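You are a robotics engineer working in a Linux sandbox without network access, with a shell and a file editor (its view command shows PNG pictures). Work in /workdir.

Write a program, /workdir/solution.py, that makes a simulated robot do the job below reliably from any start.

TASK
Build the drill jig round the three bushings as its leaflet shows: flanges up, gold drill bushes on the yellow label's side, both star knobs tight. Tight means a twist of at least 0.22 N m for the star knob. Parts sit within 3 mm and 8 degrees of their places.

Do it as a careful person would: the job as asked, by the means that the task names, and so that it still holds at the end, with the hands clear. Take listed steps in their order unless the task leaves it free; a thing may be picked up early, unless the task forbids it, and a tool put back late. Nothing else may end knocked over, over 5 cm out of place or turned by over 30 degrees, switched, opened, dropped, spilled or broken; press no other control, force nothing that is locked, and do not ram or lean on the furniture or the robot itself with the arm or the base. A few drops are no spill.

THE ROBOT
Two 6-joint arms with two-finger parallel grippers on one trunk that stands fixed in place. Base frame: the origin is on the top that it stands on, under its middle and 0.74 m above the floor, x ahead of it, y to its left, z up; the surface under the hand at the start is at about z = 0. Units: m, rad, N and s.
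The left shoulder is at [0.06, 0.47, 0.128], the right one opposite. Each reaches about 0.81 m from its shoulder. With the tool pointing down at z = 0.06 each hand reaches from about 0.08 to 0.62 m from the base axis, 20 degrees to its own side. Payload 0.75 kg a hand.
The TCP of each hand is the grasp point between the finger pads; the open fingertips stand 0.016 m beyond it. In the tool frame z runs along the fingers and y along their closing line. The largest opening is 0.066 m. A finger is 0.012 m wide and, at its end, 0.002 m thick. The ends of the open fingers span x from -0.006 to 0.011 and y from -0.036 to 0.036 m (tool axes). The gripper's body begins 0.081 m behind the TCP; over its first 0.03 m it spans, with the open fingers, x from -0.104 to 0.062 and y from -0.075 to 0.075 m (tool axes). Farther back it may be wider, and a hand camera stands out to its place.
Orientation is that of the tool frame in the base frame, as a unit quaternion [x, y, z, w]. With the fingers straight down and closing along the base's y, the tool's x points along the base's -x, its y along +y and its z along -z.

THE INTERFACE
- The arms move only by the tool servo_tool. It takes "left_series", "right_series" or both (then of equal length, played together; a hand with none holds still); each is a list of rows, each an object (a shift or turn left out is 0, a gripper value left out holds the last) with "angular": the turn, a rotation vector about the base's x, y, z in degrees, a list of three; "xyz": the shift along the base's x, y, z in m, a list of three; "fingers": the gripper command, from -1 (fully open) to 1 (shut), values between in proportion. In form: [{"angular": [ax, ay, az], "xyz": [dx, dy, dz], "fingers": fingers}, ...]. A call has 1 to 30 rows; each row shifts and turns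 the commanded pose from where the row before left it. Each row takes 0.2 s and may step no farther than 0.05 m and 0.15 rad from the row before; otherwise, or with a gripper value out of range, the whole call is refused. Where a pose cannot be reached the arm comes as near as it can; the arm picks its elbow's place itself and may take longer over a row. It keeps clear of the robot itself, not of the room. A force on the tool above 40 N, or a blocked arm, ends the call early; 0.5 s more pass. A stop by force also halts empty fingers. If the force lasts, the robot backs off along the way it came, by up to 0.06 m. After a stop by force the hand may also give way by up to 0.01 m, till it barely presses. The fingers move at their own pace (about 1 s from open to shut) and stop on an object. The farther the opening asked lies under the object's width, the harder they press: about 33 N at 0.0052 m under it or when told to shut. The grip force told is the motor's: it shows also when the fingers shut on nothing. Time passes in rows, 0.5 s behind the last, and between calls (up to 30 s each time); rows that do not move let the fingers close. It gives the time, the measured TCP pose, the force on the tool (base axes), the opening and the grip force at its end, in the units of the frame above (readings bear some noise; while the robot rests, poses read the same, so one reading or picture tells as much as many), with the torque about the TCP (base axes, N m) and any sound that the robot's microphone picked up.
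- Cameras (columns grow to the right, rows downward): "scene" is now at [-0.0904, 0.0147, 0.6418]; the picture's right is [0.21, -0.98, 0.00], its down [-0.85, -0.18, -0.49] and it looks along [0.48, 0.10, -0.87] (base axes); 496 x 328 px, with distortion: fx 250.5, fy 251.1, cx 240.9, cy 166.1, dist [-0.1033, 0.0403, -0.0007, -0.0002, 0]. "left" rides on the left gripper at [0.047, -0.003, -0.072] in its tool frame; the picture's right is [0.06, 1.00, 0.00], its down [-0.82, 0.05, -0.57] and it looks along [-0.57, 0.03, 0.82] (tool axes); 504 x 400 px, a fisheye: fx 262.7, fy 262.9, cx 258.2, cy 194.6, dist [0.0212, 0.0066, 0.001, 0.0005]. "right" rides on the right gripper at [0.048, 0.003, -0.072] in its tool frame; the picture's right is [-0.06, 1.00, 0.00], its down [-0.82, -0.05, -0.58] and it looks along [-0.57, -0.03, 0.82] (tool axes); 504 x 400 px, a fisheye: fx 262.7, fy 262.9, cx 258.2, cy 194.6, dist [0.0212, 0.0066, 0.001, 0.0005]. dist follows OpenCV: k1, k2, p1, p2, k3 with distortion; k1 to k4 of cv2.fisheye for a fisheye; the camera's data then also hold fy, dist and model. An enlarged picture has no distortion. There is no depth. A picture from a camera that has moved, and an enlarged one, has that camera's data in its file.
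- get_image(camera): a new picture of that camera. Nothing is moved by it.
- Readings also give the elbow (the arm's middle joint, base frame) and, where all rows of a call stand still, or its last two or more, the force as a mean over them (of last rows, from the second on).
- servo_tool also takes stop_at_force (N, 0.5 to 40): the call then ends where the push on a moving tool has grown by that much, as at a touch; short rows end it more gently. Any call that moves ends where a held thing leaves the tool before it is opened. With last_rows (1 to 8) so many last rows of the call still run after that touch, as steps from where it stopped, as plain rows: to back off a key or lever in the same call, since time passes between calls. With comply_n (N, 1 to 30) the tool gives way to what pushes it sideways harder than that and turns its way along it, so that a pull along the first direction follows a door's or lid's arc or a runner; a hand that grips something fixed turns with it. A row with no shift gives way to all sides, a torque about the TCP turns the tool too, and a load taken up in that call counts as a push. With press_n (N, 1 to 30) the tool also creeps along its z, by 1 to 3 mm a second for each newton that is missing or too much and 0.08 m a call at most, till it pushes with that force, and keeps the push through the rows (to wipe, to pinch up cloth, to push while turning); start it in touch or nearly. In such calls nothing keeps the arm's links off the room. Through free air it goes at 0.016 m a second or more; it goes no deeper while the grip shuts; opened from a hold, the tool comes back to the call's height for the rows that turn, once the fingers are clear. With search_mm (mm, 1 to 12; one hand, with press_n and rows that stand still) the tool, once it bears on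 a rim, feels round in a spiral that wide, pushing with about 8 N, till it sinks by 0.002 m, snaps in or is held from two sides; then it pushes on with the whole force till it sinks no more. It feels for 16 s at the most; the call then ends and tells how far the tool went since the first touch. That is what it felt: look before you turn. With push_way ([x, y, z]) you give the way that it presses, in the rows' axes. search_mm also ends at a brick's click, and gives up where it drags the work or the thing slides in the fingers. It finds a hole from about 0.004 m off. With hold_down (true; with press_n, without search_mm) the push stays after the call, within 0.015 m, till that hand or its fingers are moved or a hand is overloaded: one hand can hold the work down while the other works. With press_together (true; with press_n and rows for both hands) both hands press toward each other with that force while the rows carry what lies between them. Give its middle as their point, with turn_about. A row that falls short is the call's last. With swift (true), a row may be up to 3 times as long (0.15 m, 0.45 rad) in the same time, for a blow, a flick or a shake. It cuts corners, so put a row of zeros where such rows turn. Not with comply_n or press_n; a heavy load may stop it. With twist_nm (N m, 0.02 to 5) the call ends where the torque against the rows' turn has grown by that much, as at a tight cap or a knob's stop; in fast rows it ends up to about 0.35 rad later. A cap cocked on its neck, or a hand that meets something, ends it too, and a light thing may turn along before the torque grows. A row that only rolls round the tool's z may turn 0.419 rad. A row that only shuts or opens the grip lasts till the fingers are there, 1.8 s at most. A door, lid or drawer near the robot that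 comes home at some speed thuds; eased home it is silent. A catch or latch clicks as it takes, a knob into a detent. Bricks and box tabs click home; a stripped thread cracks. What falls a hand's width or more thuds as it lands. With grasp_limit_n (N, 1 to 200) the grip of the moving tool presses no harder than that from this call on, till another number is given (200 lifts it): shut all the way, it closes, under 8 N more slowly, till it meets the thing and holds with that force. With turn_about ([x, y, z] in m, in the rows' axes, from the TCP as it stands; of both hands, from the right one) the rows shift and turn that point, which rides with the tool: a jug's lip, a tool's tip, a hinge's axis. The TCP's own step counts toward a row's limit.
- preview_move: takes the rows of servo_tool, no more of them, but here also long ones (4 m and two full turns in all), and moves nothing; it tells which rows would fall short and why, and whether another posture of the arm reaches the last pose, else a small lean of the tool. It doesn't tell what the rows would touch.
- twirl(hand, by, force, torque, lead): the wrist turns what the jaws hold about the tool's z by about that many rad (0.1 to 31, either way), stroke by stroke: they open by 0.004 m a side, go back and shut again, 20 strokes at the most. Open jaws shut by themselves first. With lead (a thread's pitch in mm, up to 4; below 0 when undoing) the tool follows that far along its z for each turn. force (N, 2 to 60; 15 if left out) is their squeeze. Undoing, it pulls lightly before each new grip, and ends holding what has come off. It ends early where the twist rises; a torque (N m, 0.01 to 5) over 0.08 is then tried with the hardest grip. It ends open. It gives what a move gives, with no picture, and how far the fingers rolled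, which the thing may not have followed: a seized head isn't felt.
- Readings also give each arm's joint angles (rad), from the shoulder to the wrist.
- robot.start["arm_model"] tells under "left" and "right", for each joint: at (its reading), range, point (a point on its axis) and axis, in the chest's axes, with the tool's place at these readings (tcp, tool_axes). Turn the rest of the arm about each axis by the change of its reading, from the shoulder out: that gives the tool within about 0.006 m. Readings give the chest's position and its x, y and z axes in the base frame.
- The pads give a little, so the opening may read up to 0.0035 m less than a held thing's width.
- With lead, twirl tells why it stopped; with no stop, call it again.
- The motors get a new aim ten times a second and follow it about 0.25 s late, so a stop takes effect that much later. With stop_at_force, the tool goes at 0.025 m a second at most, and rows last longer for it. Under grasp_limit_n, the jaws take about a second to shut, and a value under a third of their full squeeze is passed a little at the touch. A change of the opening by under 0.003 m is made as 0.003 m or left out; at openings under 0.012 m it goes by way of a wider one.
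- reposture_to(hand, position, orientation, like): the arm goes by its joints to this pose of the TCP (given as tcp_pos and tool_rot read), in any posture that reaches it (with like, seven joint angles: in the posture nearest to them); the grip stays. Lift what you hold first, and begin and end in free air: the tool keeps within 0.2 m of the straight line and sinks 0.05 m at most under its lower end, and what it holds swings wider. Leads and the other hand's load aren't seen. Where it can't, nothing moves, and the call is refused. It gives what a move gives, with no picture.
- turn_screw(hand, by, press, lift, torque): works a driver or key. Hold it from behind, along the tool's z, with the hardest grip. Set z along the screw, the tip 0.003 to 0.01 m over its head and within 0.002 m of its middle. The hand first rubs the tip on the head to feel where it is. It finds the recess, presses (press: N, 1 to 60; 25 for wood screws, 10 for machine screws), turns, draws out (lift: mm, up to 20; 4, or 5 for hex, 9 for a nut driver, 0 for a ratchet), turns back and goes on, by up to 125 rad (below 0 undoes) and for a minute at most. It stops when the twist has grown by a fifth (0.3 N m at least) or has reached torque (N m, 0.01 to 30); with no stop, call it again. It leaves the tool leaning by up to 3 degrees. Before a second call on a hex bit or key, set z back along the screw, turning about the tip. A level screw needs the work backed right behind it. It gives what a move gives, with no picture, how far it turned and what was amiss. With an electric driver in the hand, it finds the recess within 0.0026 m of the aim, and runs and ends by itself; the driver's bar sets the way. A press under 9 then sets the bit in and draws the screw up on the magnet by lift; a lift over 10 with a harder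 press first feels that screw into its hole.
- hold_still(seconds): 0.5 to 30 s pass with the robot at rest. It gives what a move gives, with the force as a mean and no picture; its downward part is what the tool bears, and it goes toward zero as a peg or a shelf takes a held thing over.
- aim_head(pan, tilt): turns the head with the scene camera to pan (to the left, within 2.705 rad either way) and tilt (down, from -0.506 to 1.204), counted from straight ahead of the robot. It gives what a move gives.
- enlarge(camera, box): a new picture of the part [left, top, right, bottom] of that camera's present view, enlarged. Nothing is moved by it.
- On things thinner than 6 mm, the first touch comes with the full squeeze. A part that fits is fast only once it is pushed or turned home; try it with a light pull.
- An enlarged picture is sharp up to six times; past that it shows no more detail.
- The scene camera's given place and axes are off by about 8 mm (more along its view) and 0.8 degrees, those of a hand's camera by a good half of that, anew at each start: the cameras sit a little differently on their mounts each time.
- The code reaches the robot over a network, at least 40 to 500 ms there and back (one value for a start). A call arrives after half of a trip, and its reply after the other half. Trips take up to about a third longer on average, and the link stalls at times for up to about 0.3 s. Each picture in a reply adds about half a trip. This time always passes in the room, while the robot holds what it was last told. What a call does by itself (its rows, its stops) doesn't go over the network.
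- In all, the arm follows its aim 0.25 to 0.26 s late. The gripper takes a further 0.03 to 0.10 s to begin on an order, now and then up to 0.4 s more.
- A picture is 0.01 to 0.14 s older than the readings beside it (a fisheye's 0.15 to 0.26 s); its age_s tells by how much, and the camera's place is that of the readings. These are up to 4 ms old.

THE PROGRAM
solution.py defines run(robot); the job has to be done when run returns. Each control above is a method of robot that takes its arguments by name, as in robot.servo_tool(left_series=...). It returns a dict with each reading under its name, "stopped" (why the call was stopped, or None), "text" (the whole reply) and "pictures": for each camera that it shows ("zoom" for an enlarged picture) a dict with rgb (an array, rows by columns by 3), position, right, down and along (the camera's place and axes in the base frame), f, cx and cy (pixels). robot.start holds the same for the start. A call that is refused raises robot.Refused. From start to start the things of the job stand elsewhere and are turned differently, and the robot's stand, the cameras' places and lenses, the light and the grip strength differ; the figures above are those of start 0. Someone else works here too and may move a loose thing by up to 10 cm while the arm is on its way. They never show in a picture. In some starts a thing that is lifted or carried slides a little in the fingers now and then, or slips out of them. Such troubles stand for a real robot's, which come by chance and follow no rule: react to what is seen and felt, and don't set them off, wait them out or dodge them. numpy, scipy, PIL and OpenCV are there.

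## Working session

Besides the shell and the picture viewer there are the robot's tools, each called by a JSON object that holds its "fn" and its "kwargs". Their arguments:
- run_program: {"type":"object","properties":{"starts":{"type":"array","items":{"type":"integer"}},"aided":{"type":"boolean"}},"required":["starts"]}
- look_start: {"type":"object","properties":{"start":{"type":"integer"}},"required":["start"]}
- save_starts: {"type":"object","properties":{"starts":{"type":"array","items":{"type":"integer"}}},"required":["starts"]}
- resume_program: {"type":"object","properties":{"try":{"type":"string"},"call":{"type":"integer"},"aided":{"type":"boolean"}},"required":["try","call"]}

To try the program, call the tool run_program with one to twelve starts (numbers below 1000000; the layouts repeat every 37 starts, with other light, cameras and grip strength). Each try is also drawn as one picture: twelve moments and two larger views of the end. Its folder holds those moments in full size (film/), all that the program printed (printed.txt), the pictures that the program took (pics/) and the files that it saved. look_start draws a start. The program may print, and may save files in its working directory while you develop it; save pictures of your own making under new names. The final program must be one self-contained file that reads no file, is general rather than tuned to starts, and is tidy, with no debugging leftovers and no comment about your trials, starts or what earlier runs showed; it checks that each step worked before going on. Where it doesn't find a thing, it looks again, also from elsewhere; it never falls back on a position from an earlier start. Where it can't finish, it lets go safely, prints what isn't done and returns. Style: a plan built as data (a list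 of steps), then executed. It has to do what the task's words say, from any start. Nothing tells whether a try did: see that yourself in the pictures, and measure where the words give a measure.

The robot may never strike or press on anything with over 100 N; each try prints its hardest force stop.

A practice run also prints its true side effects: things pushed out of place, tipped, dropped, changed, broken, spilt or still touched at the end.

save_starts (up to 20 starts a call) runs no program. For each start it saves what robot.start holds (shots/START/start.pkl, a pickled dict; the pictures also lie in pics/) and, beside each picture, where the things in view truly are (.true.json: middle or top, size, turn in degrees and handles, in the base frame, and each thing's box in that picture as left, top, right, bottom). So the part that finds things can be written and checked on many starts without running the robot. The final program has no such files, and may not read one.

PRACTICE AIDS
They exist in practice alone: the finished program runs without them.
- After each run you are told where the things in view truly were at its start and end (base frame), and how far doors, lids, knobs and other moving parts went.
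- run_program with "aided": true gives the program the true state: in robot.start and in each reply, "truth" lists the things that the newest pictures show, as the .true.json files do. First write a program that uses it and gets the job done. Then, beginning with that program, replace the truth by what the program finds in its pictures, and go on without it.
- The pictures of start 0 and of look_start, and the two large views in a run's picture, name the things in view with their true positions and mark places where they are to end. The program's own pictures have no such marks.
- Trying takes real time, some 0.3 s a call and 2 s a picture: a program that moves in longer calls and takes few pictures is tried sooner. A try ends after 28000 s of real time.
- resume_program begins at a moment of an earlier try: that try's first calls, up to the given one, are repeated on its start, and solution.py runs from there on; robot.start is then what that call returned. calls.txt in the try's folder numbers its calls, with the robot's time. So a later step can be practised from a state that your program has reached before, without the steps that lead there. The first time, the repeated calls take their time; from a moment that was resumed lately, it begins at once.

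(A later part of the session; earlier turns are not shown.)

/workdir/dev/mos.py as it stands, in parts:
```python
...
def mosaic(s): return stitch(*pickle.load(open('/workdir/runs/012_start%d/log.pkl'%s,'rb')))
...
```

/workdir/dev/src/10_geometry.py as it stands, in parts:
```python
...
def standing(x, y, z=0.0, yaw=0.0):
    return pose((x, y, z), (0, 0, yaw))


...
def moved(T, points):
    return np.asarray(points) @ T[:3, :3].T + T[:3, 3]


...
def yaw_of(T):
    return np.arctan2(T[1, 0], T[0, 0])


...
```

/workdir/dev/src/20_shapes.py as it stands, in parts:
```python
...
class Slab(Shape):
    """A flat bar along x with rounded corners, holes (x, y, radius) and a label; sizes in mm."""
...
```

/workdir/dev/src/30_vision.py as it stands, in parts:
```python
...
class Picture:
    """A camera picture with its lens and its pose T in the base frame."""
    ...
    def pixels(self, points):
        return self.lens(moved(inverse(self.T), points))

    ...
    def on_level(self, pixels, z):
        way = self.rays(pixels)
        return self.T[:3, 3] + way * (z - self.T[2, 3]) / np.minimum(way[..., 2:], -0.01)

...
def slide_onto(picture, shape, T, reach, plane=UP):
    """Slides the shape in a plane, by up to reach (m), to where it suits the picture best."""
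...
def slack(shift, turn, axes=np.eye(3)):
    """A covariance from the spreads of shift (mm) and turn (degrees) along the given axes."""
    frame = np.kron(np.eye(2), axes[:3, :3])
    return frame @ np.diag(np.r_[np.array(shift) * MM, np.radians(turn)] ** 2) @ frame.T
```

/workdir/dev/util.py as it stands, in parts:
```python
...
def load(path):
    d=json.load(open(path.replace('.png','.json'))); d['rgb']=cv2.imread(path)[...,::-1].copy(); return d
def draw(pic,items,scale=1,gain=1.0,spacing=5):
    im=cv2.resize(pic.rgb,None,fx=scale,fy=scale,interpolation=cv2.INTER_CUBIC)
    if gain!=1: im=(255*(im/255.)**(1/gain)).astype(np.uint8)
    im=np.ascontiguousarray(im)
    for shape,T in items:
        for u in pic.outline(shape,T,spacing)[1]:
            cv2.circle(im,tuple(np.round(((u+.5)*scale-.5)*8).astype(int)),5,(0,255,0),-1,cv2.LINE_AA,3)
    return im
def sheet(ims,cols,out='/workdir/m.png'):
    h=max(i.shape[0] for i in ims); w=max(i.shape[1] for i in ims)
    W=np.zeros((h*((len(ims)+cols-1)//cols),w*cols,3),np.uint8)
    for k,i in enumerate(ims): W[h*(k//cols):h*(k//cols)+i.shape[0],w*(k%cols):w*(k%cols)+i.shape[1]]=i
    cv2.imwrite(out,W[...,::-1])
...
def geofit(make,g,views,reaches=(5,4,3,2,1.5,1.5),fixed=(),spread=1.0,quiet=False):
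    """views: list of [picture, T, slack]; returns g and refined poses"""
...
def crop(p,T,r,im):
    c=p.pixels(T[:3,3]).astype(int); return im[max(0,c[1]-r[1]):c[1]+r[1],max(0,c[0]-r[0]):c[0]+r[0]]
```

```bash
cd /workdir; cat dev/util.py dev/mos.py dev/f2.py dev/g1.py dev/prof.py; cat dev/mk.sh
```

```text
import sys, json, pickle, glob
sys.path.insert(0,'/workdir/dev')
import lib
from lib import *
np.set_printoptions(precision=4, suppress=True, linewidth=200)
def load(path):
    d=json.load(open(path.replace('.png','.json'))); d['rgb']=cv2.imread(path)[...,::-1].copy(); return d
def draw(pic,items,scale=1,gain=1.0,spacing=5):
    im=cv2.resize(pic.rgb,None,fx=scale,fy=scale,interpolation=cv2.INTER_CUBIC)
    if gain!=1: im=(255*(im/255.)**(1/gain)).astype(np.uint8)
    im=np.ascontiguousarray(im)
    for shape,T in items:
        for u in pic.outline(shape,T,spacing)[1]:
            cv2.circle(im,tuple(np.round(((u+.5)*scale-.5)*8).astype(int)),5,(0,255,0),-1,cv2.LINE_AA,3)
    return im
def sheet(ims,cols,out='/workdir/m.png'):
    h=max(i.shape[0] for i in ims); w=max(i.shape[1] for i in ims)
    W=np.zeros((h*((len(ims)+cols-1)//cols),w*cols,3),np.uint8)
    for k,i in enumerate(ims): W[h*(k//cols):h*(k//cols)+i.shape[0],w*(k%cols):w*(k%cols)+i.shape[1]]=i
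    cv2.imwrite(out,W[...,::-1])
def scatter(sets,xr,yr,size=(250,220),title=''):
    im=np.full((size[1],size[0],3),255,np.uint8)
    f=lambda x,y:(int((x-xr[0])/(xr[1]-xr[0])*(size[0]-1)),int((yr[1]-y)/(yr[1]-yr[0])*(size[1]-1)))
    for rg,ax in((xr,0),(yr,1)):
        st=min([s for s in(.01,.02,.05,.1,.2,.5,1,2,5,10,20,50,100) if (rg[1]-rg[0])/s<=14])
        for v in np.arange(np.ceil(rg[0]/st),rg[1]/st)*st:
            a,b=(f(v,yr[0]),f(v,yr[1])) if ax==0 else (f(xr[0],v),f(xr[1],v))
            cv2.line(im,a,b,(120,120,120) if abs(v)<1e-9 else (225,225,225))
        title+=' d%g'%st
    for (x,y),c in sets:
        for p in zip(np.atleast_1d(x),np.atleast_1d(y)): cv2.circle(im,f(*p),2,c,-1)
    cv2.putText(im,title,(3,12),0,0.4,(0,0,0)); cv2.rectangle(im,(0,0),(size[0]-1,size[1]-1),(0,0,0)); return im
def geofit(make,g,views,reaches=(5,4,3,2,1.5,1.5),fixed=(),spread=1.0,quiet=False):
    """views: list of [picture, T, slack]; returns g and refined poses"""
    g=np.array(g,float); g0=g.copy(); Ts=[v[1] for v in views]
    for reach in reaches:
        H=np.eye(len(g))/spread**2; b=H@(g0-g); sup=[]; sh=make(*g); shs=[make(*(g+1e-4*e)) for e in np.eye(len(g))]
        for k,(p,T0,sl) in enumerate(views):
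            rr=reach*max(1,0.25*MM/p.pixel_size(Ts[k][:3,3]))
            f=refine(p,sh,Ts[k],sl,(rr,rr)); T=Ts[k]=f.T; sup.append(f.support)
            eye=moved(inverse(T),p.T[:3,3]); step=3.013*norm(np.clip(eye,sh.low,sh.high)-eye)/p.f[0]
            pts,tan=sh.edges(eye,step); w=moved(T,pts); u=p.pixels(w)
            keep=p.holds(u)&~sh.hides(pts,eye)&p.visible(w)
            n=unit(p.pixels(moved(T,pts+1e-4*tan))-u)[:,::-1]*[-1,1]
            d,ok=p.nearest_edges(u,n,rr); cols=[]
            for j,s2 in enumerate(shs):
                p2=s2.edges(eye,step)[0]
                cols.append(((p.pixels(moved(T,p2))-u)*n).sum(1)/1e-4 if len(p2)==len(pts) and j not in fixed else 0*d)
            pull=np.stack([((p.pixels(w+1e-5*e)-u)*n).sum(1) for e in np.eye(3)],1)/1e-5
            A=np.c_[pull,np.cross(w-T[:3,3],pull)]@np.linalg.cholesky(sl+1e-12*np.eye(6)); G=np.stack(cols,1)
            s=max(rr/3,.5); W=keep*ok/(1+(d/s)**2)**2/s**2
            P=np.linalg.inv(A.T*W@A+np.eye(6)); B=G.T*W@A
            H+=G.T*W@G-B@P@B.T; b+=G.T*W@d-B@P@(A.T*W@d)
        g=g+np.linalg.solve(H,b)
        if not quiet: print(reach,g.round(2),np.mean(sup).round(2))
    print('+-',np.sqrt(np.diag(np.linalg.inv(H))).round(2))
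    return g,Ts
def truth(s):
    T={}
    for c in ['scene','left','right']:
        for t in json.load(open(f'/workdir/shots/{s}/pics/000_{c}.true.json'))['things']: T[(t['name'],tuple(t['centre']))]=t
    return list(T.values())
def true_pose(s,name):
    t=[t for t in truth(s) if t['name']==name][0]; return standing(*t['centre'][:2],0,np.radians(t['yaw']))
def crop(p,T,r,im):
    c=p.pixels(T[:3,3]).astype(int); return im[max(0,c[1]-r[1]):c[1]+r[1],max(0,c[0]-r[0]):c[0]+r[0]]
from util import *
def stitch(data,tiles,focal=900.):
    boxes=[(np.array([[0,0],t['rgb'].shape[1::-1]])-[t['cx'],t['cy']])*focal/t['f'] for t in tiles]
    low,high=np.min(boxes,(0,1)),np.max(boxes,(0,1))
    rgb=np.zeros((*(high-low).astype(int)[::-1],3),np.uint8)
    for t,b in zip(tiles,boxes):
        s=focal/t['f']
        cv2.warpAffine(t['rgb'],np.c_[s*np.eye(2),b[0]-low],rgb.shape[1::-1],rgb,cv2.INTER_LINEAR,cv2.BORDER_TRANSPARENT)
    return dict(tiles[0],rgb=rgb,f=focal,cx=-low[0],cy=-low[1])
def mosaic(s): return stitch(*pickle.load(open('/workdir/runs/012_start%d/log.pkl'%s,'rb')))
if __name__=='__main__':
    d,t=pickle.load(open('/workdir/runs/012_start17/log.pkl','rb'))
    print([(x['rgb'].shape,round(x['f'])) for x in t],{k:v for k,v in t[0].items() if k!='rgb'})
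    sheet([mosaic(17)['rgb']],1)
from util import *
class R: pass
def mount(st,h):
    r=R(); r.start=st; return Arm(r,h).mount
L=pickle.load(open('/workdir/runs/009_start9/log.pkl','rb'))
F=[l for l in L if l[0]=='fingers']
sts=[pickle.load(open('/workdir/shots/%d/start.pkl'%s,'rb')) for s in range(20)]
views=[(Picture(l[2]),l[1],0) for l in F[:5]]; M=[mount(sts[9],'left')]
for s in range(20):
    for h in('left','right'):
        M.append(mount(sts[s],h)); views.append((Picture(sts[s]['pictures'][h]),sts[s][h+'_width'],len(M)-1))
print(np.array([m[:3,3] for m in M])[:9]*1e3)
def lines(g,w):
    xa,xb,zt,y0,xb2,yi,xa2,yo,t=g; out=[]
    for s in(-1,1):
        P=lambda x,y,z:np.array([x*MM,s*(y*MM+w/2),z*MM])
        if w>0.01: out.append(line(P(xa,y0,zt),P(xb,y0,zt),1e9)[:0] or (P(xa,y0,zt),P(xb,y0,zt),8))
        if w>0.01: out.append((P(xb,y0,zt),P(xb2,yi,-30),16))
        out.append((P(xa,t,zt),P(xa2,yo,-15),16))
    pts=np.vstack([a+(np.arange(n)[:,None]+.7)/(n+.4)*(b-a) for a,b,n in out]); tan=np.vstack([np.tile(unit(b-a),(n,1)) for a,b,n in out])
    return pts,tan
g=np.array([5,-5,16,0,-22,5,17,14,1.]); E=np.zeros((len(M),6)); sp=np.r_[[.004]*3,[.007]*3]
def cam(k,e): return shifted(M[k],e[:3])@pose(turn=e[3:])
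def proj(p,w,k,e,g):
    p.T=cam(k,e); pts,tan=lines(g,w); u=p.pixels(pts); n=unit(p.pixels(pts+1e-4*tan)-u)[:,::-1]*[-1,1]; return u,n
# coarse: grid over the camera shift
for p,w,k in views[:1]+views[5:]:
    best=None
    for dz in np.arange(-9,10,1.5)*MM:
        e=np.r_[-.57*dz,0,.82*dz,0,0,0]; u,n=proj(p,w,k,e,g); ok=p.holds(u); sh,sc=best_shift(p,u[ok],n[ok],30,2)
        if best is None or sc>best[0]: best=sc,e,sh
    sc,e,sh=best; e[:3]-=M[k][:3,:2]@sh*0.1/262; E[k]=e
for reach in (10,8,6,4,3,2,2):
    obs=[]
    for p,w,k in views:
        u,n=proj(p,w,k,E[k],g); d,ok=p.nearest_edges(u,n,reach); ok&=p.holds(u); obs.append((u+d[:,None]*n,n,ok))
    def res(x):
        g_,E_=x[:9],x[9:].reshape(-1,6)*sp; r=[]
        for (p,w,k),(t,n,ok) in zip(views,obs):
            p.T=cam(k,E_[k]); d=((p.pixels(lines(g_,w)[0])-t)*n).sum(1)*ok/(reach/4); r.append(d/np.sqrt(1+d*d/4))
        return np.concatenate(r+[x[9:]])
    x=np.r_[g,(E/sp).ravel()]
    for it in range(3):
        J=slopes(res,x,1e-4); x=x-np.linalg.lstsq(J,res(x),rcond=None)[0]
    g,E=x[:9],x[9:].reshape(-1,6)*sp; print(reach,g.round(2),np.sqrt((res(x)**2).mean())*reach/4,np.mean([o[2].mean() for o in obs]))
print(E.std(0)*1e3,E.mean(0)*1e3,E[0]*1e3,E[19]*1e3, E[3]*1e3,E[4]*1e3)
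ims=[]
for p,w,k in views[:5]+views[5:12]:
    im=p.rgb.copy(); u,n=proj(p,w,k,E[k],g)
    for q in u: cv2.circle(im,tuple(np.round(q).astype(int)),1,(0,255,0),-1)
    ims.append(im[100:])
sheet(ims,3)
from prof import *
from mos import mosaic
def base(h,sx,sr,sc,hx,hr,bev,lx,l0,l1):
    L=90-h; stud=Lathe([(0,0),(sr,0),(sr,L-sc),(sr-sc,L),(0,L)])
    return Group([(Slab((280,80,h),6,bev,[(x,0,hr) for x in(-hx,0,hx)],[(-lx,l0),(lx,l0),(lx,l1),(-lx,l1)]),np.eye(4))]+[(stud,standing(x*MM,0,h*MM)) for x in(-sx,sx)])
def plate(sx,sr,hx,hy,hr,bev):
    return Slab((270,56,12),3,bev,[(x,0,sr) for x in(-sx,sx)]+[(x,y,hr) for x in(-hx,0,hx) for y in(-hy,hy)])
S=[1,4,5,6,8,11,12,13,14,17]
P={s:Picture(mosaic(s)) for s in S}
R='/workdir/runs/006_start1/pics/'
extra={'jig base':[(corr(R+'026_zoom.png','left'),1),(Picture(load('/workdir/runs/009_start9/pics/007_zoom.png')),9),(Picture(load('/workdir/runs/004_start1/pics/007_zoom.png')),1),(corr(R+'074_right.png','right'),1)],
 'bush plate':[(corr(R+'074_right.png','right'),1),(corr(R+'025_left.png','left'),1),(corr(R+'064_zoom.png','right'),1)]}
ims=[]
for mk,g,name in((base,[20,115,4,1,62,6.3,.8,30,-39,-25],'jig base'),(plate,[115,4.6,62,18,4.8,.6],'bush plate')):
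    V=[]
    for p,s in [(P[s],s) for s in S[:4]]+extra[name]:
        T=true_pose(s,name)
        if p.size[0]<600: T=max((slide_onto(p,mk(*g),T@standing(0,0,dz,a),0.03) for a in np.arange(-.06,.07,.02) for dz in(-.008,0,.008)),key=lambda t:t[1])[0]
        T,sc=slide_onto(p,mk(*g),T,0.03); V.append([p,T,slack((5,5,10),(2,2,2))])
    g,Ts=geofit(mk,g,V,(8,5,4,3,2,1.5,1.5),spread=2)
    for v,T in list(zip(V,Ts))[4:]: ims.append(draw(v[0],[(mk(*g),T)],spacing=8))
sheet(ims,4)
from util import *
from kin0 import Kin
lib.HOLE_BEVEL=0.001
st=pickle.load(open('/workdir/shots/1/start.pkl','rb'))
K={h:Kin(st,h) for h in('left','right')}
X={'left':np.array([0.4,2.5,-9.9,-1.5,10.,-7.4,-1.6,-1.2,4.8,-5.2,-2.9,-1.])/1000,'right':np.array([13.1,4.3,0.9,-22.5,-38.7,-27.3,1.1,-0.4,5.2,4.2,2.4,0])/1000}
def corr(path,h):
    p=Picture(load(path)); p0=Picture(st['pictures'][h]); k=K[h]
    a,M=k.fk(k.at); mount=inverse(pose(a,M))@p0.told
    T=p.told@inverse(mount); az=np.arctan2(T[1,3]-k.pt[0,1],T[0,3]-.06)*k.ax[0,2]
    q=k.ik(T[:3,3],T[:3,:3],[az,0,1.7,0,1.2,k.ax[5,2]*0+0.0]); x=X[h]
    a,M=k.fk(q+x[:6]); p.T=pose(a,M)@shifted(mount,x[6:9])@pose(turn=x[9:]); return p
R4='/workdir/runs/004_start1/pics/%03d_zoom.png'; R6='/workdir/runs/006_start1/pics/%03d_zoom.png'
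def lying(c,yaw,h): return pose(c,pose(turn=(0,0,np.radians(yaw)))[:3,:3]@pose(turn=(0,np.pi/2,0))[:3,:3])@pose((0,0,-h/2))
jobs={
 'spigot':(lambda r1,z1,z2,r2,c1,c2,c3:Lathe([(0,0),(r1-c1,0),(r1,c1),(r1,z1),(12,z1),(12,z2-c2),(12-c2,z2),(r2,z2),(r2,44-c3),(r2-c3,44),(0,44)]),[5.7,14,24,7.7,1,1,2],
    [(R6%32,'left',standing(.209,.098)),(R4%15,'left',standing(.209,.098)),(R4%33,'right',lying([.26,-.33,.012],-84,.044))]),
 'pillar':(lambda rb,c1,c2,h:Lathe([(rb,0),(11,0),(11,h-c1),(11-c1,h),(rb+c2,h),(rb,h-c2)]),[4.5,.6,1.3,36.5],[(R6%38,'left',standing(.087,.249)),(R4%18,'left',standing(.087,.249))]),
 'bush':(lambda r1,z1,c1,c2,rb,c3,h:Lathe([(rb,0),(r1-c1,0),(r1,c1),(r1,z1),(7.5,z1),(7.5,h-c2),(7.5-c2,h),(rb+c3,h),(rb,h-c3)]),[4.3,10,1,1,2.5,1.4,21],
    [(R6%51,'right',standing(.389,-.265)),(R6%64,'right',standing(.114,-.079)),(R4%39,'right',standing(.278,-.244)),(R4%36,'right',lying([.233,-.346,.0075],195,.021))]),
 'washer':(lambda c1,h:Washer([(0,0),(17,0),(17,h-c1),(17-c1,h),(0,h)]),[1,9],[(R6%44,'left',standing(.382,.463,0,np.radians(-125))),(R4%23,'left',standing(.382,.463,0,np.radians(-125)))]),
 'bushing':(lambda r1,z1,c1,rb,c2:Lathe([(rb,0),(r1,0),(r1,z1),(22,z1),(22,26-c1),(22-c1,26),(rb+c2,26),(rb,26-c2)]),[15,20,1,8,1.5],[(R6%20,'left',standing(.284,.268)),(R4%11,'left',standing(.284,.268))]),
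 'knob':(lambda r1,z1,R,w,b:Knob(Lathe([(0,0),(r1,0),(r1,z1),(0,z1)]),R,w,b,26),[9,14,19,2,1.5],[(R6%57,'right',standing(.443,-.275,0,np.radians(147))),(R4%43,'right',standing(.443,-.275,0,np.radians(147)))]),
}
if __name__=='__main__':
  ims=[]
  for name in sys.argv[1:]:
    mk,g,views=jobs[name]; g=np.array(g,float)
    pics=[corr(f,h) for f,h,T in views]; Ts=[T for f,h,T in views]
    for i,p in enumerate(pics):
        cands=[Ts[i]@pose(turn=(0,0,a)) for a in (np.radians(np.arange(0,360,8)) if name in('washer','knob') else [0])]
        Ts[i]=max((slide_onto(p,mk(*g),T,0.012) for T in cands),key=lambda t:t[1])[0]
    sl=slack((5,5,3),(1,1,10 if name in('washer','knob') or 1 else 0))
    def ev(g,reach,upd=False):
        tot=0
        for i,p in enumerate(pics):
            f=refine(p,mk(*g),Ts[i],sl,(reach,max(reach/2,2)))
            if upd: Ts[i]=f.T
            _,u,n=p.outline(mk(*g),f.T,2); d,ok=p.nearest_edges(u,n,reach); tot+=(ok*np.exp(-(d/(reach/3))**2)).mean()
        return tot
    for reach,stp in((10,.6),(8,.4),(6,.3),(4,.15),(3,.1),(3,.05)):
        ev(g,reach,True); best=ev(g,reach,True)
        for j in range(len(g)):
            for sg in(1,-1):
                while True:
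                    g2=g.copy(); g2[j]+=sg*stp
                    if g2[j]<0.2: break
                    e=ev(g2,reach)
                    if e<=best: break
                    g,best=g2,e
    ev(g,3,True)
    print(name,g.round(2),best/len(pics),[(T[:3,3]*1000).round(1) for T in Ts])
    ims+=[draw(p,[(mk(*g),T)],gain=1.5)[::-1,::-1] for p,T in zip(pics,Ts)]
  sheet(ims,4 if len(ims)>6 else 3)
#!/bin/bash
# concatenates the sources into dev/lib.py
cd /workdir; cat dev/src/*.py > dev/lib.py
```

```bash
cd /workdir/dev; bash mk.sh; python3 -c "
from mos import *
m=mosaic(17); print(m['rgb'].shape); sheet([m['rgb']],1)"; ls ../runs ../runs/012_start17; python3 -c "
import json; print(json.dumps(json.load(open('/workdir/shots/17/pics/000_scene.true.json')))[:1500])"
```

```text
(892, 2115, 3)
../runs:
002_start1
003_start1
004_start1
005_start1
006_start1
007_start0
007_start11
007_start6
007_start9
008_start9
009_start9
010_start3
010_start9
011_start3
011_start9
012_start1
012_start11
012_start12
012_start13
012_start14
012_start17
012_start4
012_start5
012_start6
012_start8

../runs/012_start17:
calls.txt
film
film.png
log.pkl
pics
printed.txt
solution.py
{"time_s": 0.0, "things": [{"name": "jig base", "centre": [0.342, -0.148, 0.045], "size": [0.28, 0.08, 0.09], "yaw": 94.0, "tilt": 0, "foot_top_z": [0.0, 0.09], "box": [225, 98, 313, 139]}, {"name": "locating spigot", "centre": [0.197, -0.271, 0.022], "size": [0.024, 0.024, 0.044], "yaw": 9.0, "tilt": 0, "foot_top_z": [0.0, 0.044], "box": [312, 147, 322, 157]}, {"name": "undrilled bushing", "centre": [0.368, 0.082, 0.013], "size": [0.044, 0.044, 0.026], "yaw": 54.0, "tilt": 0, "foot_top_z": [0.0, 0.026], "box": [191, 114, 205, 127]}, {"name": "gold drill bush", "centre": [0.188, -0.454, 0.011], "size": [0.015, 0.015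, 0.021], "yaw": -114.0, "tilt": 0, "foot_top_z": [0.0, 0.021], "box": [368, 146, 375, 152]}, {"name": "black drill bush", "centre": [0.486, -0.192, 0.011], "size": [0.015, 0.015, 0.021], "yaw": 56.0, "tilt": 0, "foot_top_z": [0.0, 0.021]}, {"name": "locating spigot", "centre": [0.199, -0.523, 0.022], "size": [0.024, 0.024, 0.044], "yaw": -144.0, "tilt": 0, "foot_top_z": [0.0, 0.044], "box": [386, 137, 397, 147]}, {"name": "undrilled bushing", "centre": [0.446, -0.029, 0.013], "size": [0.044, 0.044, 0.026], "yaw": 124.0, "tilt": 0, "foot_top_z": [0.0, 0.026], "box": [223, 92, 236, 105]}, {"name": "gold drill bush", "centre": [0.154, -0.327, 0.011], "size": [0.015, 0.015, 0.021], "yaw": -139.0, "tilt": 0, "foot_top_z": [0.0, 0.021], "box": [334, 161, 341, 167]}, {"name": "black drill bush", "centre": [0.199, -0.105, 0.023], "size": [0.015, 0.015, 0.021], "yaw": 133.
```

View /workdir/m.png

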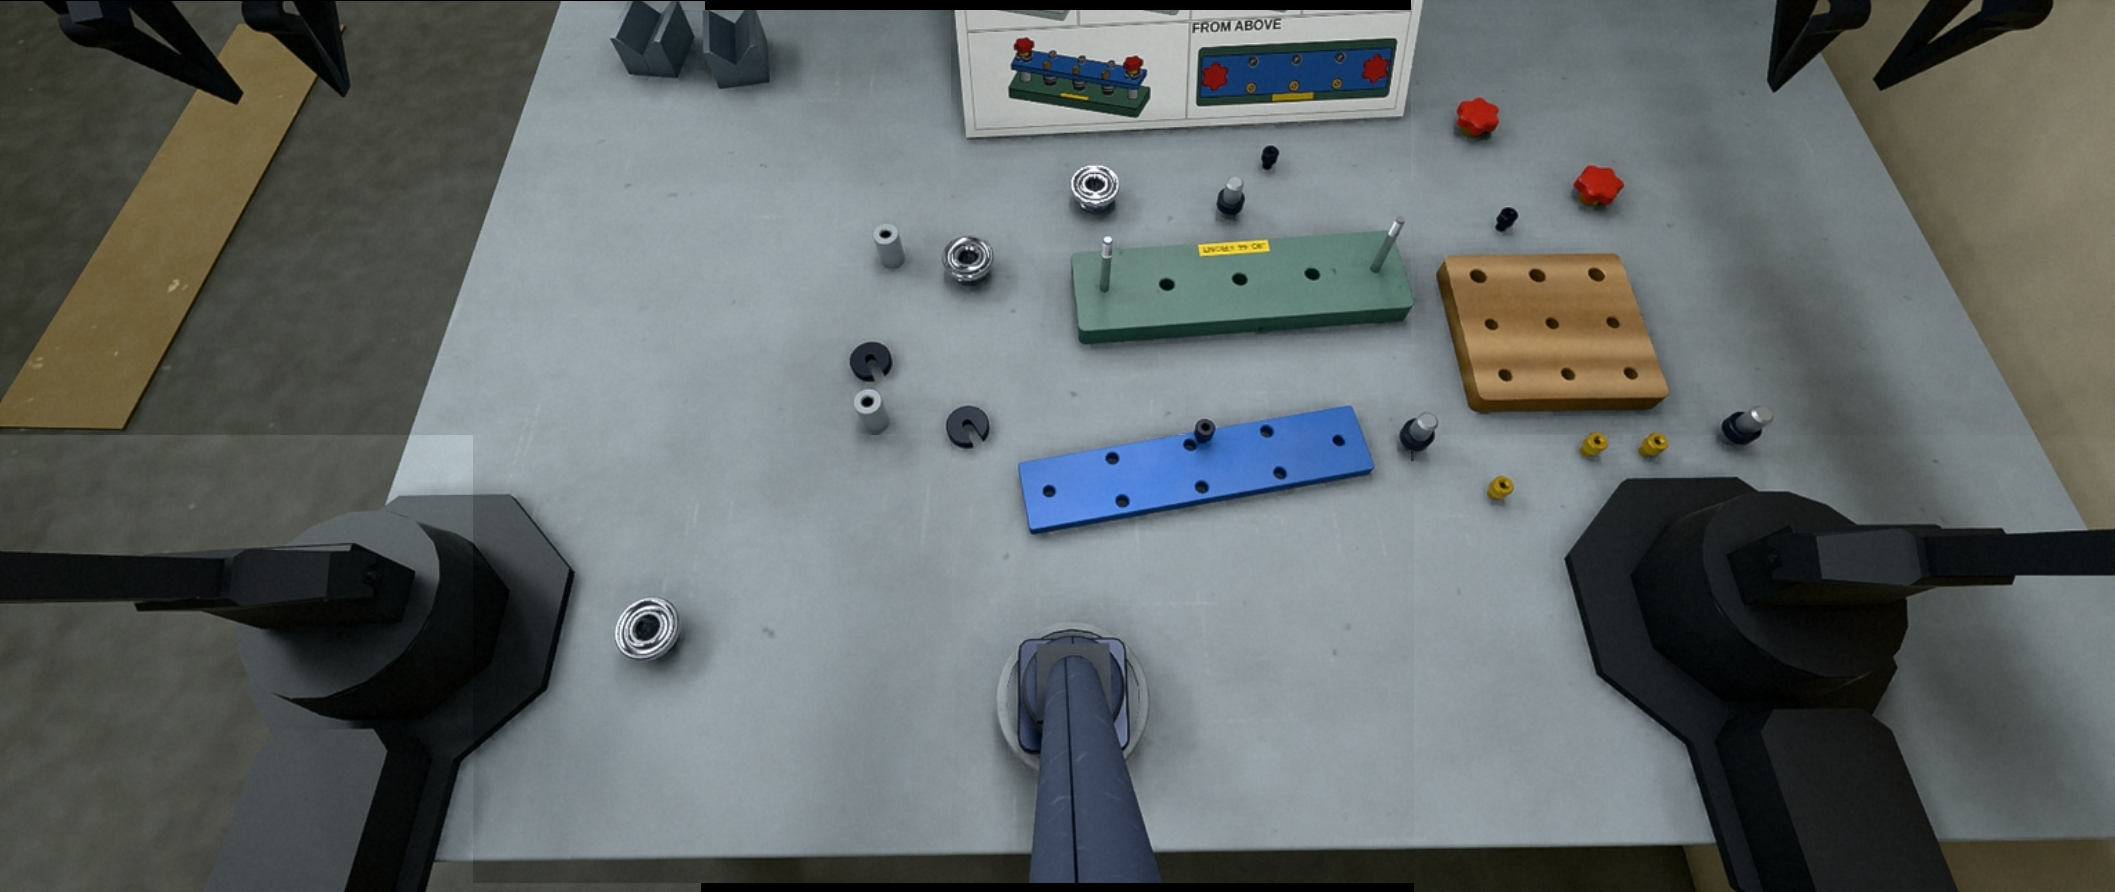

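```bash
cd /workdir/dev; cat > l1.py <<'E'
from mos import *
ims=[]
for s in (17,4,12,8):
    d,t=pickle.load(open('/workdir/runs/012_start%d/log.pkl'%s,'rb'))
    ims.append(cv2.resize(d['rgb'][:190,90:410],None,fx=3,fy=3,interpolation=cv2.INTER_CUBIC))
sheet(ims,2)
E
python3 l1.py; head -c 1500 ../runs/012_start17/calls.txt; ls ../runs/012_start17/pics | head -30
```

```text
1 3.4 s servo_tool
2 5.2 s servo_tool
3 6.3 s aim_head
4 6.4 s get_image
5 6.5 s enlarge
6 6.6 s enlarge
7 6.7 s enlarge
8 6.8 s enlarge
9 7.0 s enlarge
10 7.1 s enlarge
11 7.2 s enlarge
12 7.3 s enlarge
000_left.json
000_left.png
000_right.json
000_right.png
000_scene.json
000_scene.png
005_scene.json
005_scene.png
006_zoom.json
006_zoom.png
007_zoom.json
007_zoom.png
008_zoom.json
008_zoom.png
009_zoom.json
009_zoom.png
010_zoom.json
010_zoom.png
011_zoom.json
011_zoom.png
012_zoom.json
012_zoom.png
013_zoom.json
013_zoom.png
```

View /workdir/m.png

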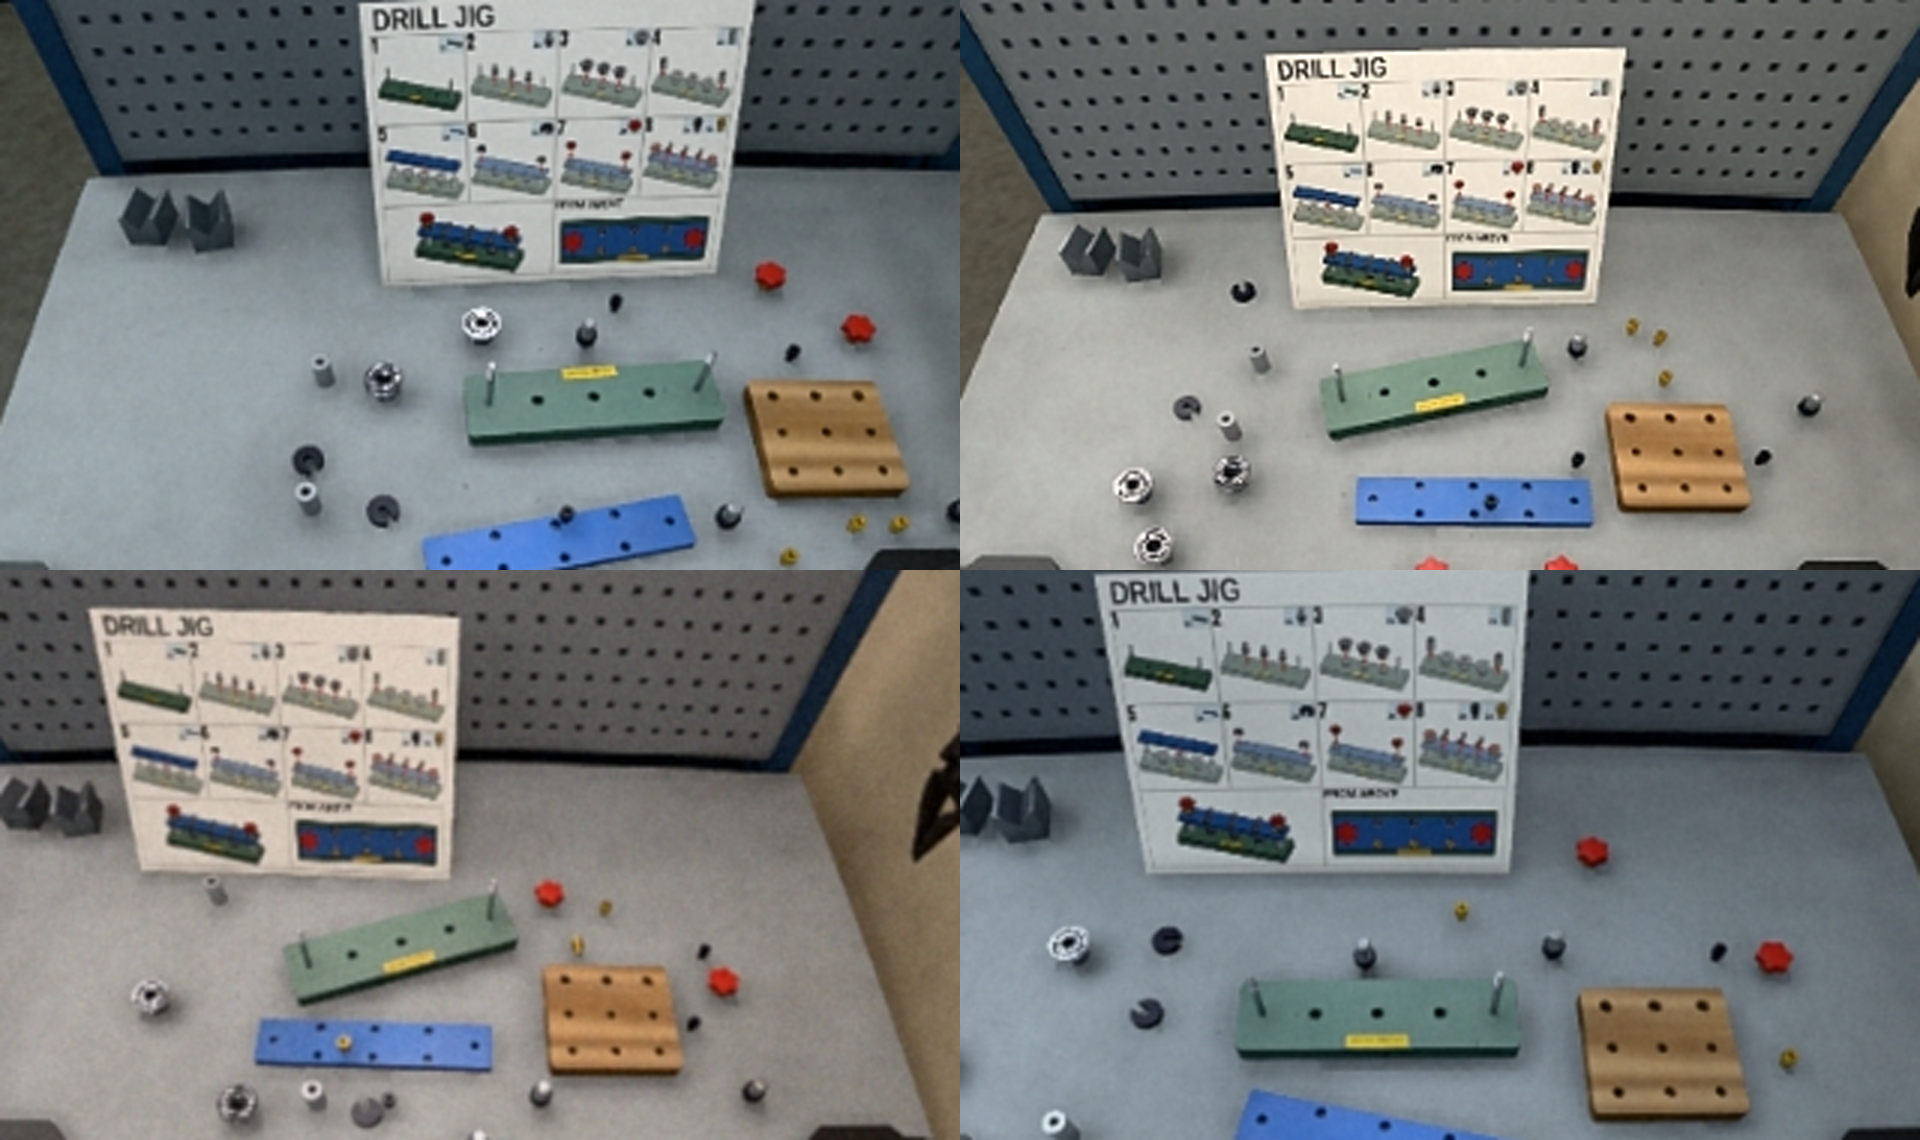

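```bash
cd /workdir/dev; cat > l2.py <<'E'
from mos import *
C={4:[(306,54),(666,47),(332,307),(637,303)],12:[(90,38),(460,47),(141,301),(450,309)]}
for s,c in C.items():
    d,t=pickle.load(open('/workdir/runs/012_start%d/log.pkl'%s,'rb')); p=Picture(d); u=(np.array(c)+.5)/3-.5+[90,0]
    def res(x):
        w,L,a=x[3:]; T=standing(x[0],x[1],0,x[2])
        return (p.pixels(moved(T,[(L*np.sin(a),w,L*np.cos(a)),(L*np.sin(a),-w,L*np.cos(a)),(0,w,0),(0,-w,0)]))-u).ravel()
    r=least_squares(res,[.55,0,0,.2,.3,.5]); print(s,r.x,np.abs(r.fun).max())
    B=p.on_level(u[2:],0); print(B)
for s,c in {17:[(1447,255),(1620,254),(1668,395),(1470,399),(1478,275),(1537,275),(1596,274),(1491,324),(1505,374),(1631,373)]}.items():
    p=Picture(mosaic(s)); print(p.on_level(np.array(c),0.022))
    print(p.on_level(np.array([(1560,398)]),0.022),[p.on_level(np.array([(1560,411)]),0)])
E
python3 l2.py; python3 - <<'E'
import pickle
L=pickle.load(open('/workdir/shots/1/start.pkl','rb')); print(L.keys()); print(L['text'][:1500])
E
```

```text
4 [ 0.539  -0.0441  0.0321  0.2139  0.3035  0.5552] 0.46258040695816227
[[ 0.5342  0.1701  0.    ]
 [ 0.5438 -0.2575  0.    ]]
12 [ 0.5256  0.2177 -0.0656  0.2132  0.3006  0.5402] 0.5849730017672954
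[[0.5363 0.4296 0.    ]
 [0.5146 0.0059 0.    ]]
[[ 0.3682 -0.328   0.022 ]
 [ 0.3692 -0.474   0.022 ]
 [ 0.2347 -0.4732  0.022 ]
 [ 0.2312 -0.319   0.022 ]
 [ 0.3477 -0.3498  0.022 ]
 [ 0.3477 -0.3989  0.022 ]
 [ 0.3487 -0.4482  0.022 ]
 [ 0.2996 -0.3501  0.022 ]
 [ 0.2533 -0.351   0.022 ]
 [ 0.2543 -0.4502  0.022 ]]
[[ 0.2321 -0.3888  0.022 ]] [array([[ 0.232 , -0.3997,  0.    ]])]
dict_keys(['stopped', 'text', 'clock', 'left_tcp_pos', 'left_tool_rot', 'left_force', 'left_ft_torque', 'left_width', 'left_finger_force', 'left_joint angles', 'left_elbow', 'right_tcp_pos', 'right_tool_rot', 'right_force', 'right_ft_torque', 'right_width', 'right_finger_force', 'right_joint angles', 'right_elbow', 'chest position', 'chest axes', 'head pan, tilt', 'pictures', 'arm_model'])
clock: 0.0
left_tcp_pos: [0.3406, 0.0977, 0.2498]
left_tool_rot: [0.001, 1.0, 0.005, -0.003]
left_force: [-0.4, 0.1, -0.3]
left_ft_torque: [-0.01, 0.01, 0.03]
left_width: 0.0661
left_finger_force: 0.0
left_joint angles: [0.925, 0.424, 0.0, 0.902, 0.0, 1.829, 0.923]
left_elbow: [0.1669, 0.3278, 0.3771]
right_tcp_pos: [0.3274, -0.1352, 0.2598]
right_tool_rot: [0.0, 1.0, -0.005, -0.003]
right_force: [0.4, 0.4, 0.0]
right_ft_torque: [0.01, 0.0, 0.01]
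right_width: 0.0661
right_finger_force: 0.0
right_joint angles: [0.897, 0.267, 0.0, 1.11, 0.0, 1.778, 0.895]
right_elbow: [0.1449, -0.3631, 0.402]
chest position: [-0.0002, 0.0001, 0.1281]
chest axes: [[1.0, -0.0002, 0.0], [0.0002, 1.0, 0.0], [0.0, 0.0, 1.0]]
head pan, tilt: [0.185, 1.134]
```

```bash
cd /workdir/dev; cat > g3.py <<'E'
from prof import *
from mos import mosaic
def rack(a,b,h,px,py,r,c): return Slab((a,b,h),c,1,[(x,y,r) for x in(-px,0,px) for y in(-py,0,py)])
V=[]
for s in (17,4,8,12):
    p=Picture(mosaic(s)); t=p.tones-np.median(p.tones,(0,1))
    m=((t[...,1]>.2)&(t[...,2]<-.3)).astype(np.uint8); m[:,:1100]=0; m[:,1750:]=0
    n,lab,st,c=cv2.connectedComponentsWithStats(m); k=1+st[1:,4].argmax(); x=p.on_level(c[k],.02)
    T,sc=slide_onto(p,rack(150,140,22,50,47,6,6),standing(x[0],x[1],0,np.pi/2),0.02); V.append([p,T,slack((5,5,3),(1,1,2))])
g,Ts=geofit(rack,[150,140,22,50,47,6.5,6],V,(8,5,4,3,2,1.5),spread=4,fixed=(6,))
print([ (T[:3,3].round(3),np.degrees(yaw_of(T)).round(1)) for T in Ts])
ims=[crop(v[0],T,(170,130),draw(v[0],[(rack(*g),T)])) for v,T in zip(V,Ts)]
ims=[cv2.resize(i,None,fx=1.4,fy=1.4) for i in ims]
sheet(ims,4)
E
python3 g3.py
```

```text
8 [149.82 140.11  20.94  49.67  47.32   5.54   6.  ] 0.59
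5 [149.92 140.1   20.75  49.67  47.38   5.29   6.  ] 0.71
4 [150.06 140.05  20.68  49.73  47.42   5.13   6.  ] 0.72
3 [150.2  139.94  20.73  49.83  47.44   5.03   6.  ] 0.72
2 [150.22 139.82  20.92  49.91  47.45   5.     6.  ] 0.72
1.5 [150.17 139.77  21.19  49.95  47.46   5.     6.  ] 0.71
+- [0.34 0.33 0.13 0.12 0.13 0.03 4.  ]
[(array([ 0.304, -0.403, -0.003]), np.float64(91.0)), (array([ 0.284, -0.312,  0.004]), np.float64(89.6)), (array([ 0.251, -0.244, -0.008]), np.float64(90.7)), (array([ 0.293, -0.177, -0.001]), np.float64(89.9))]
```

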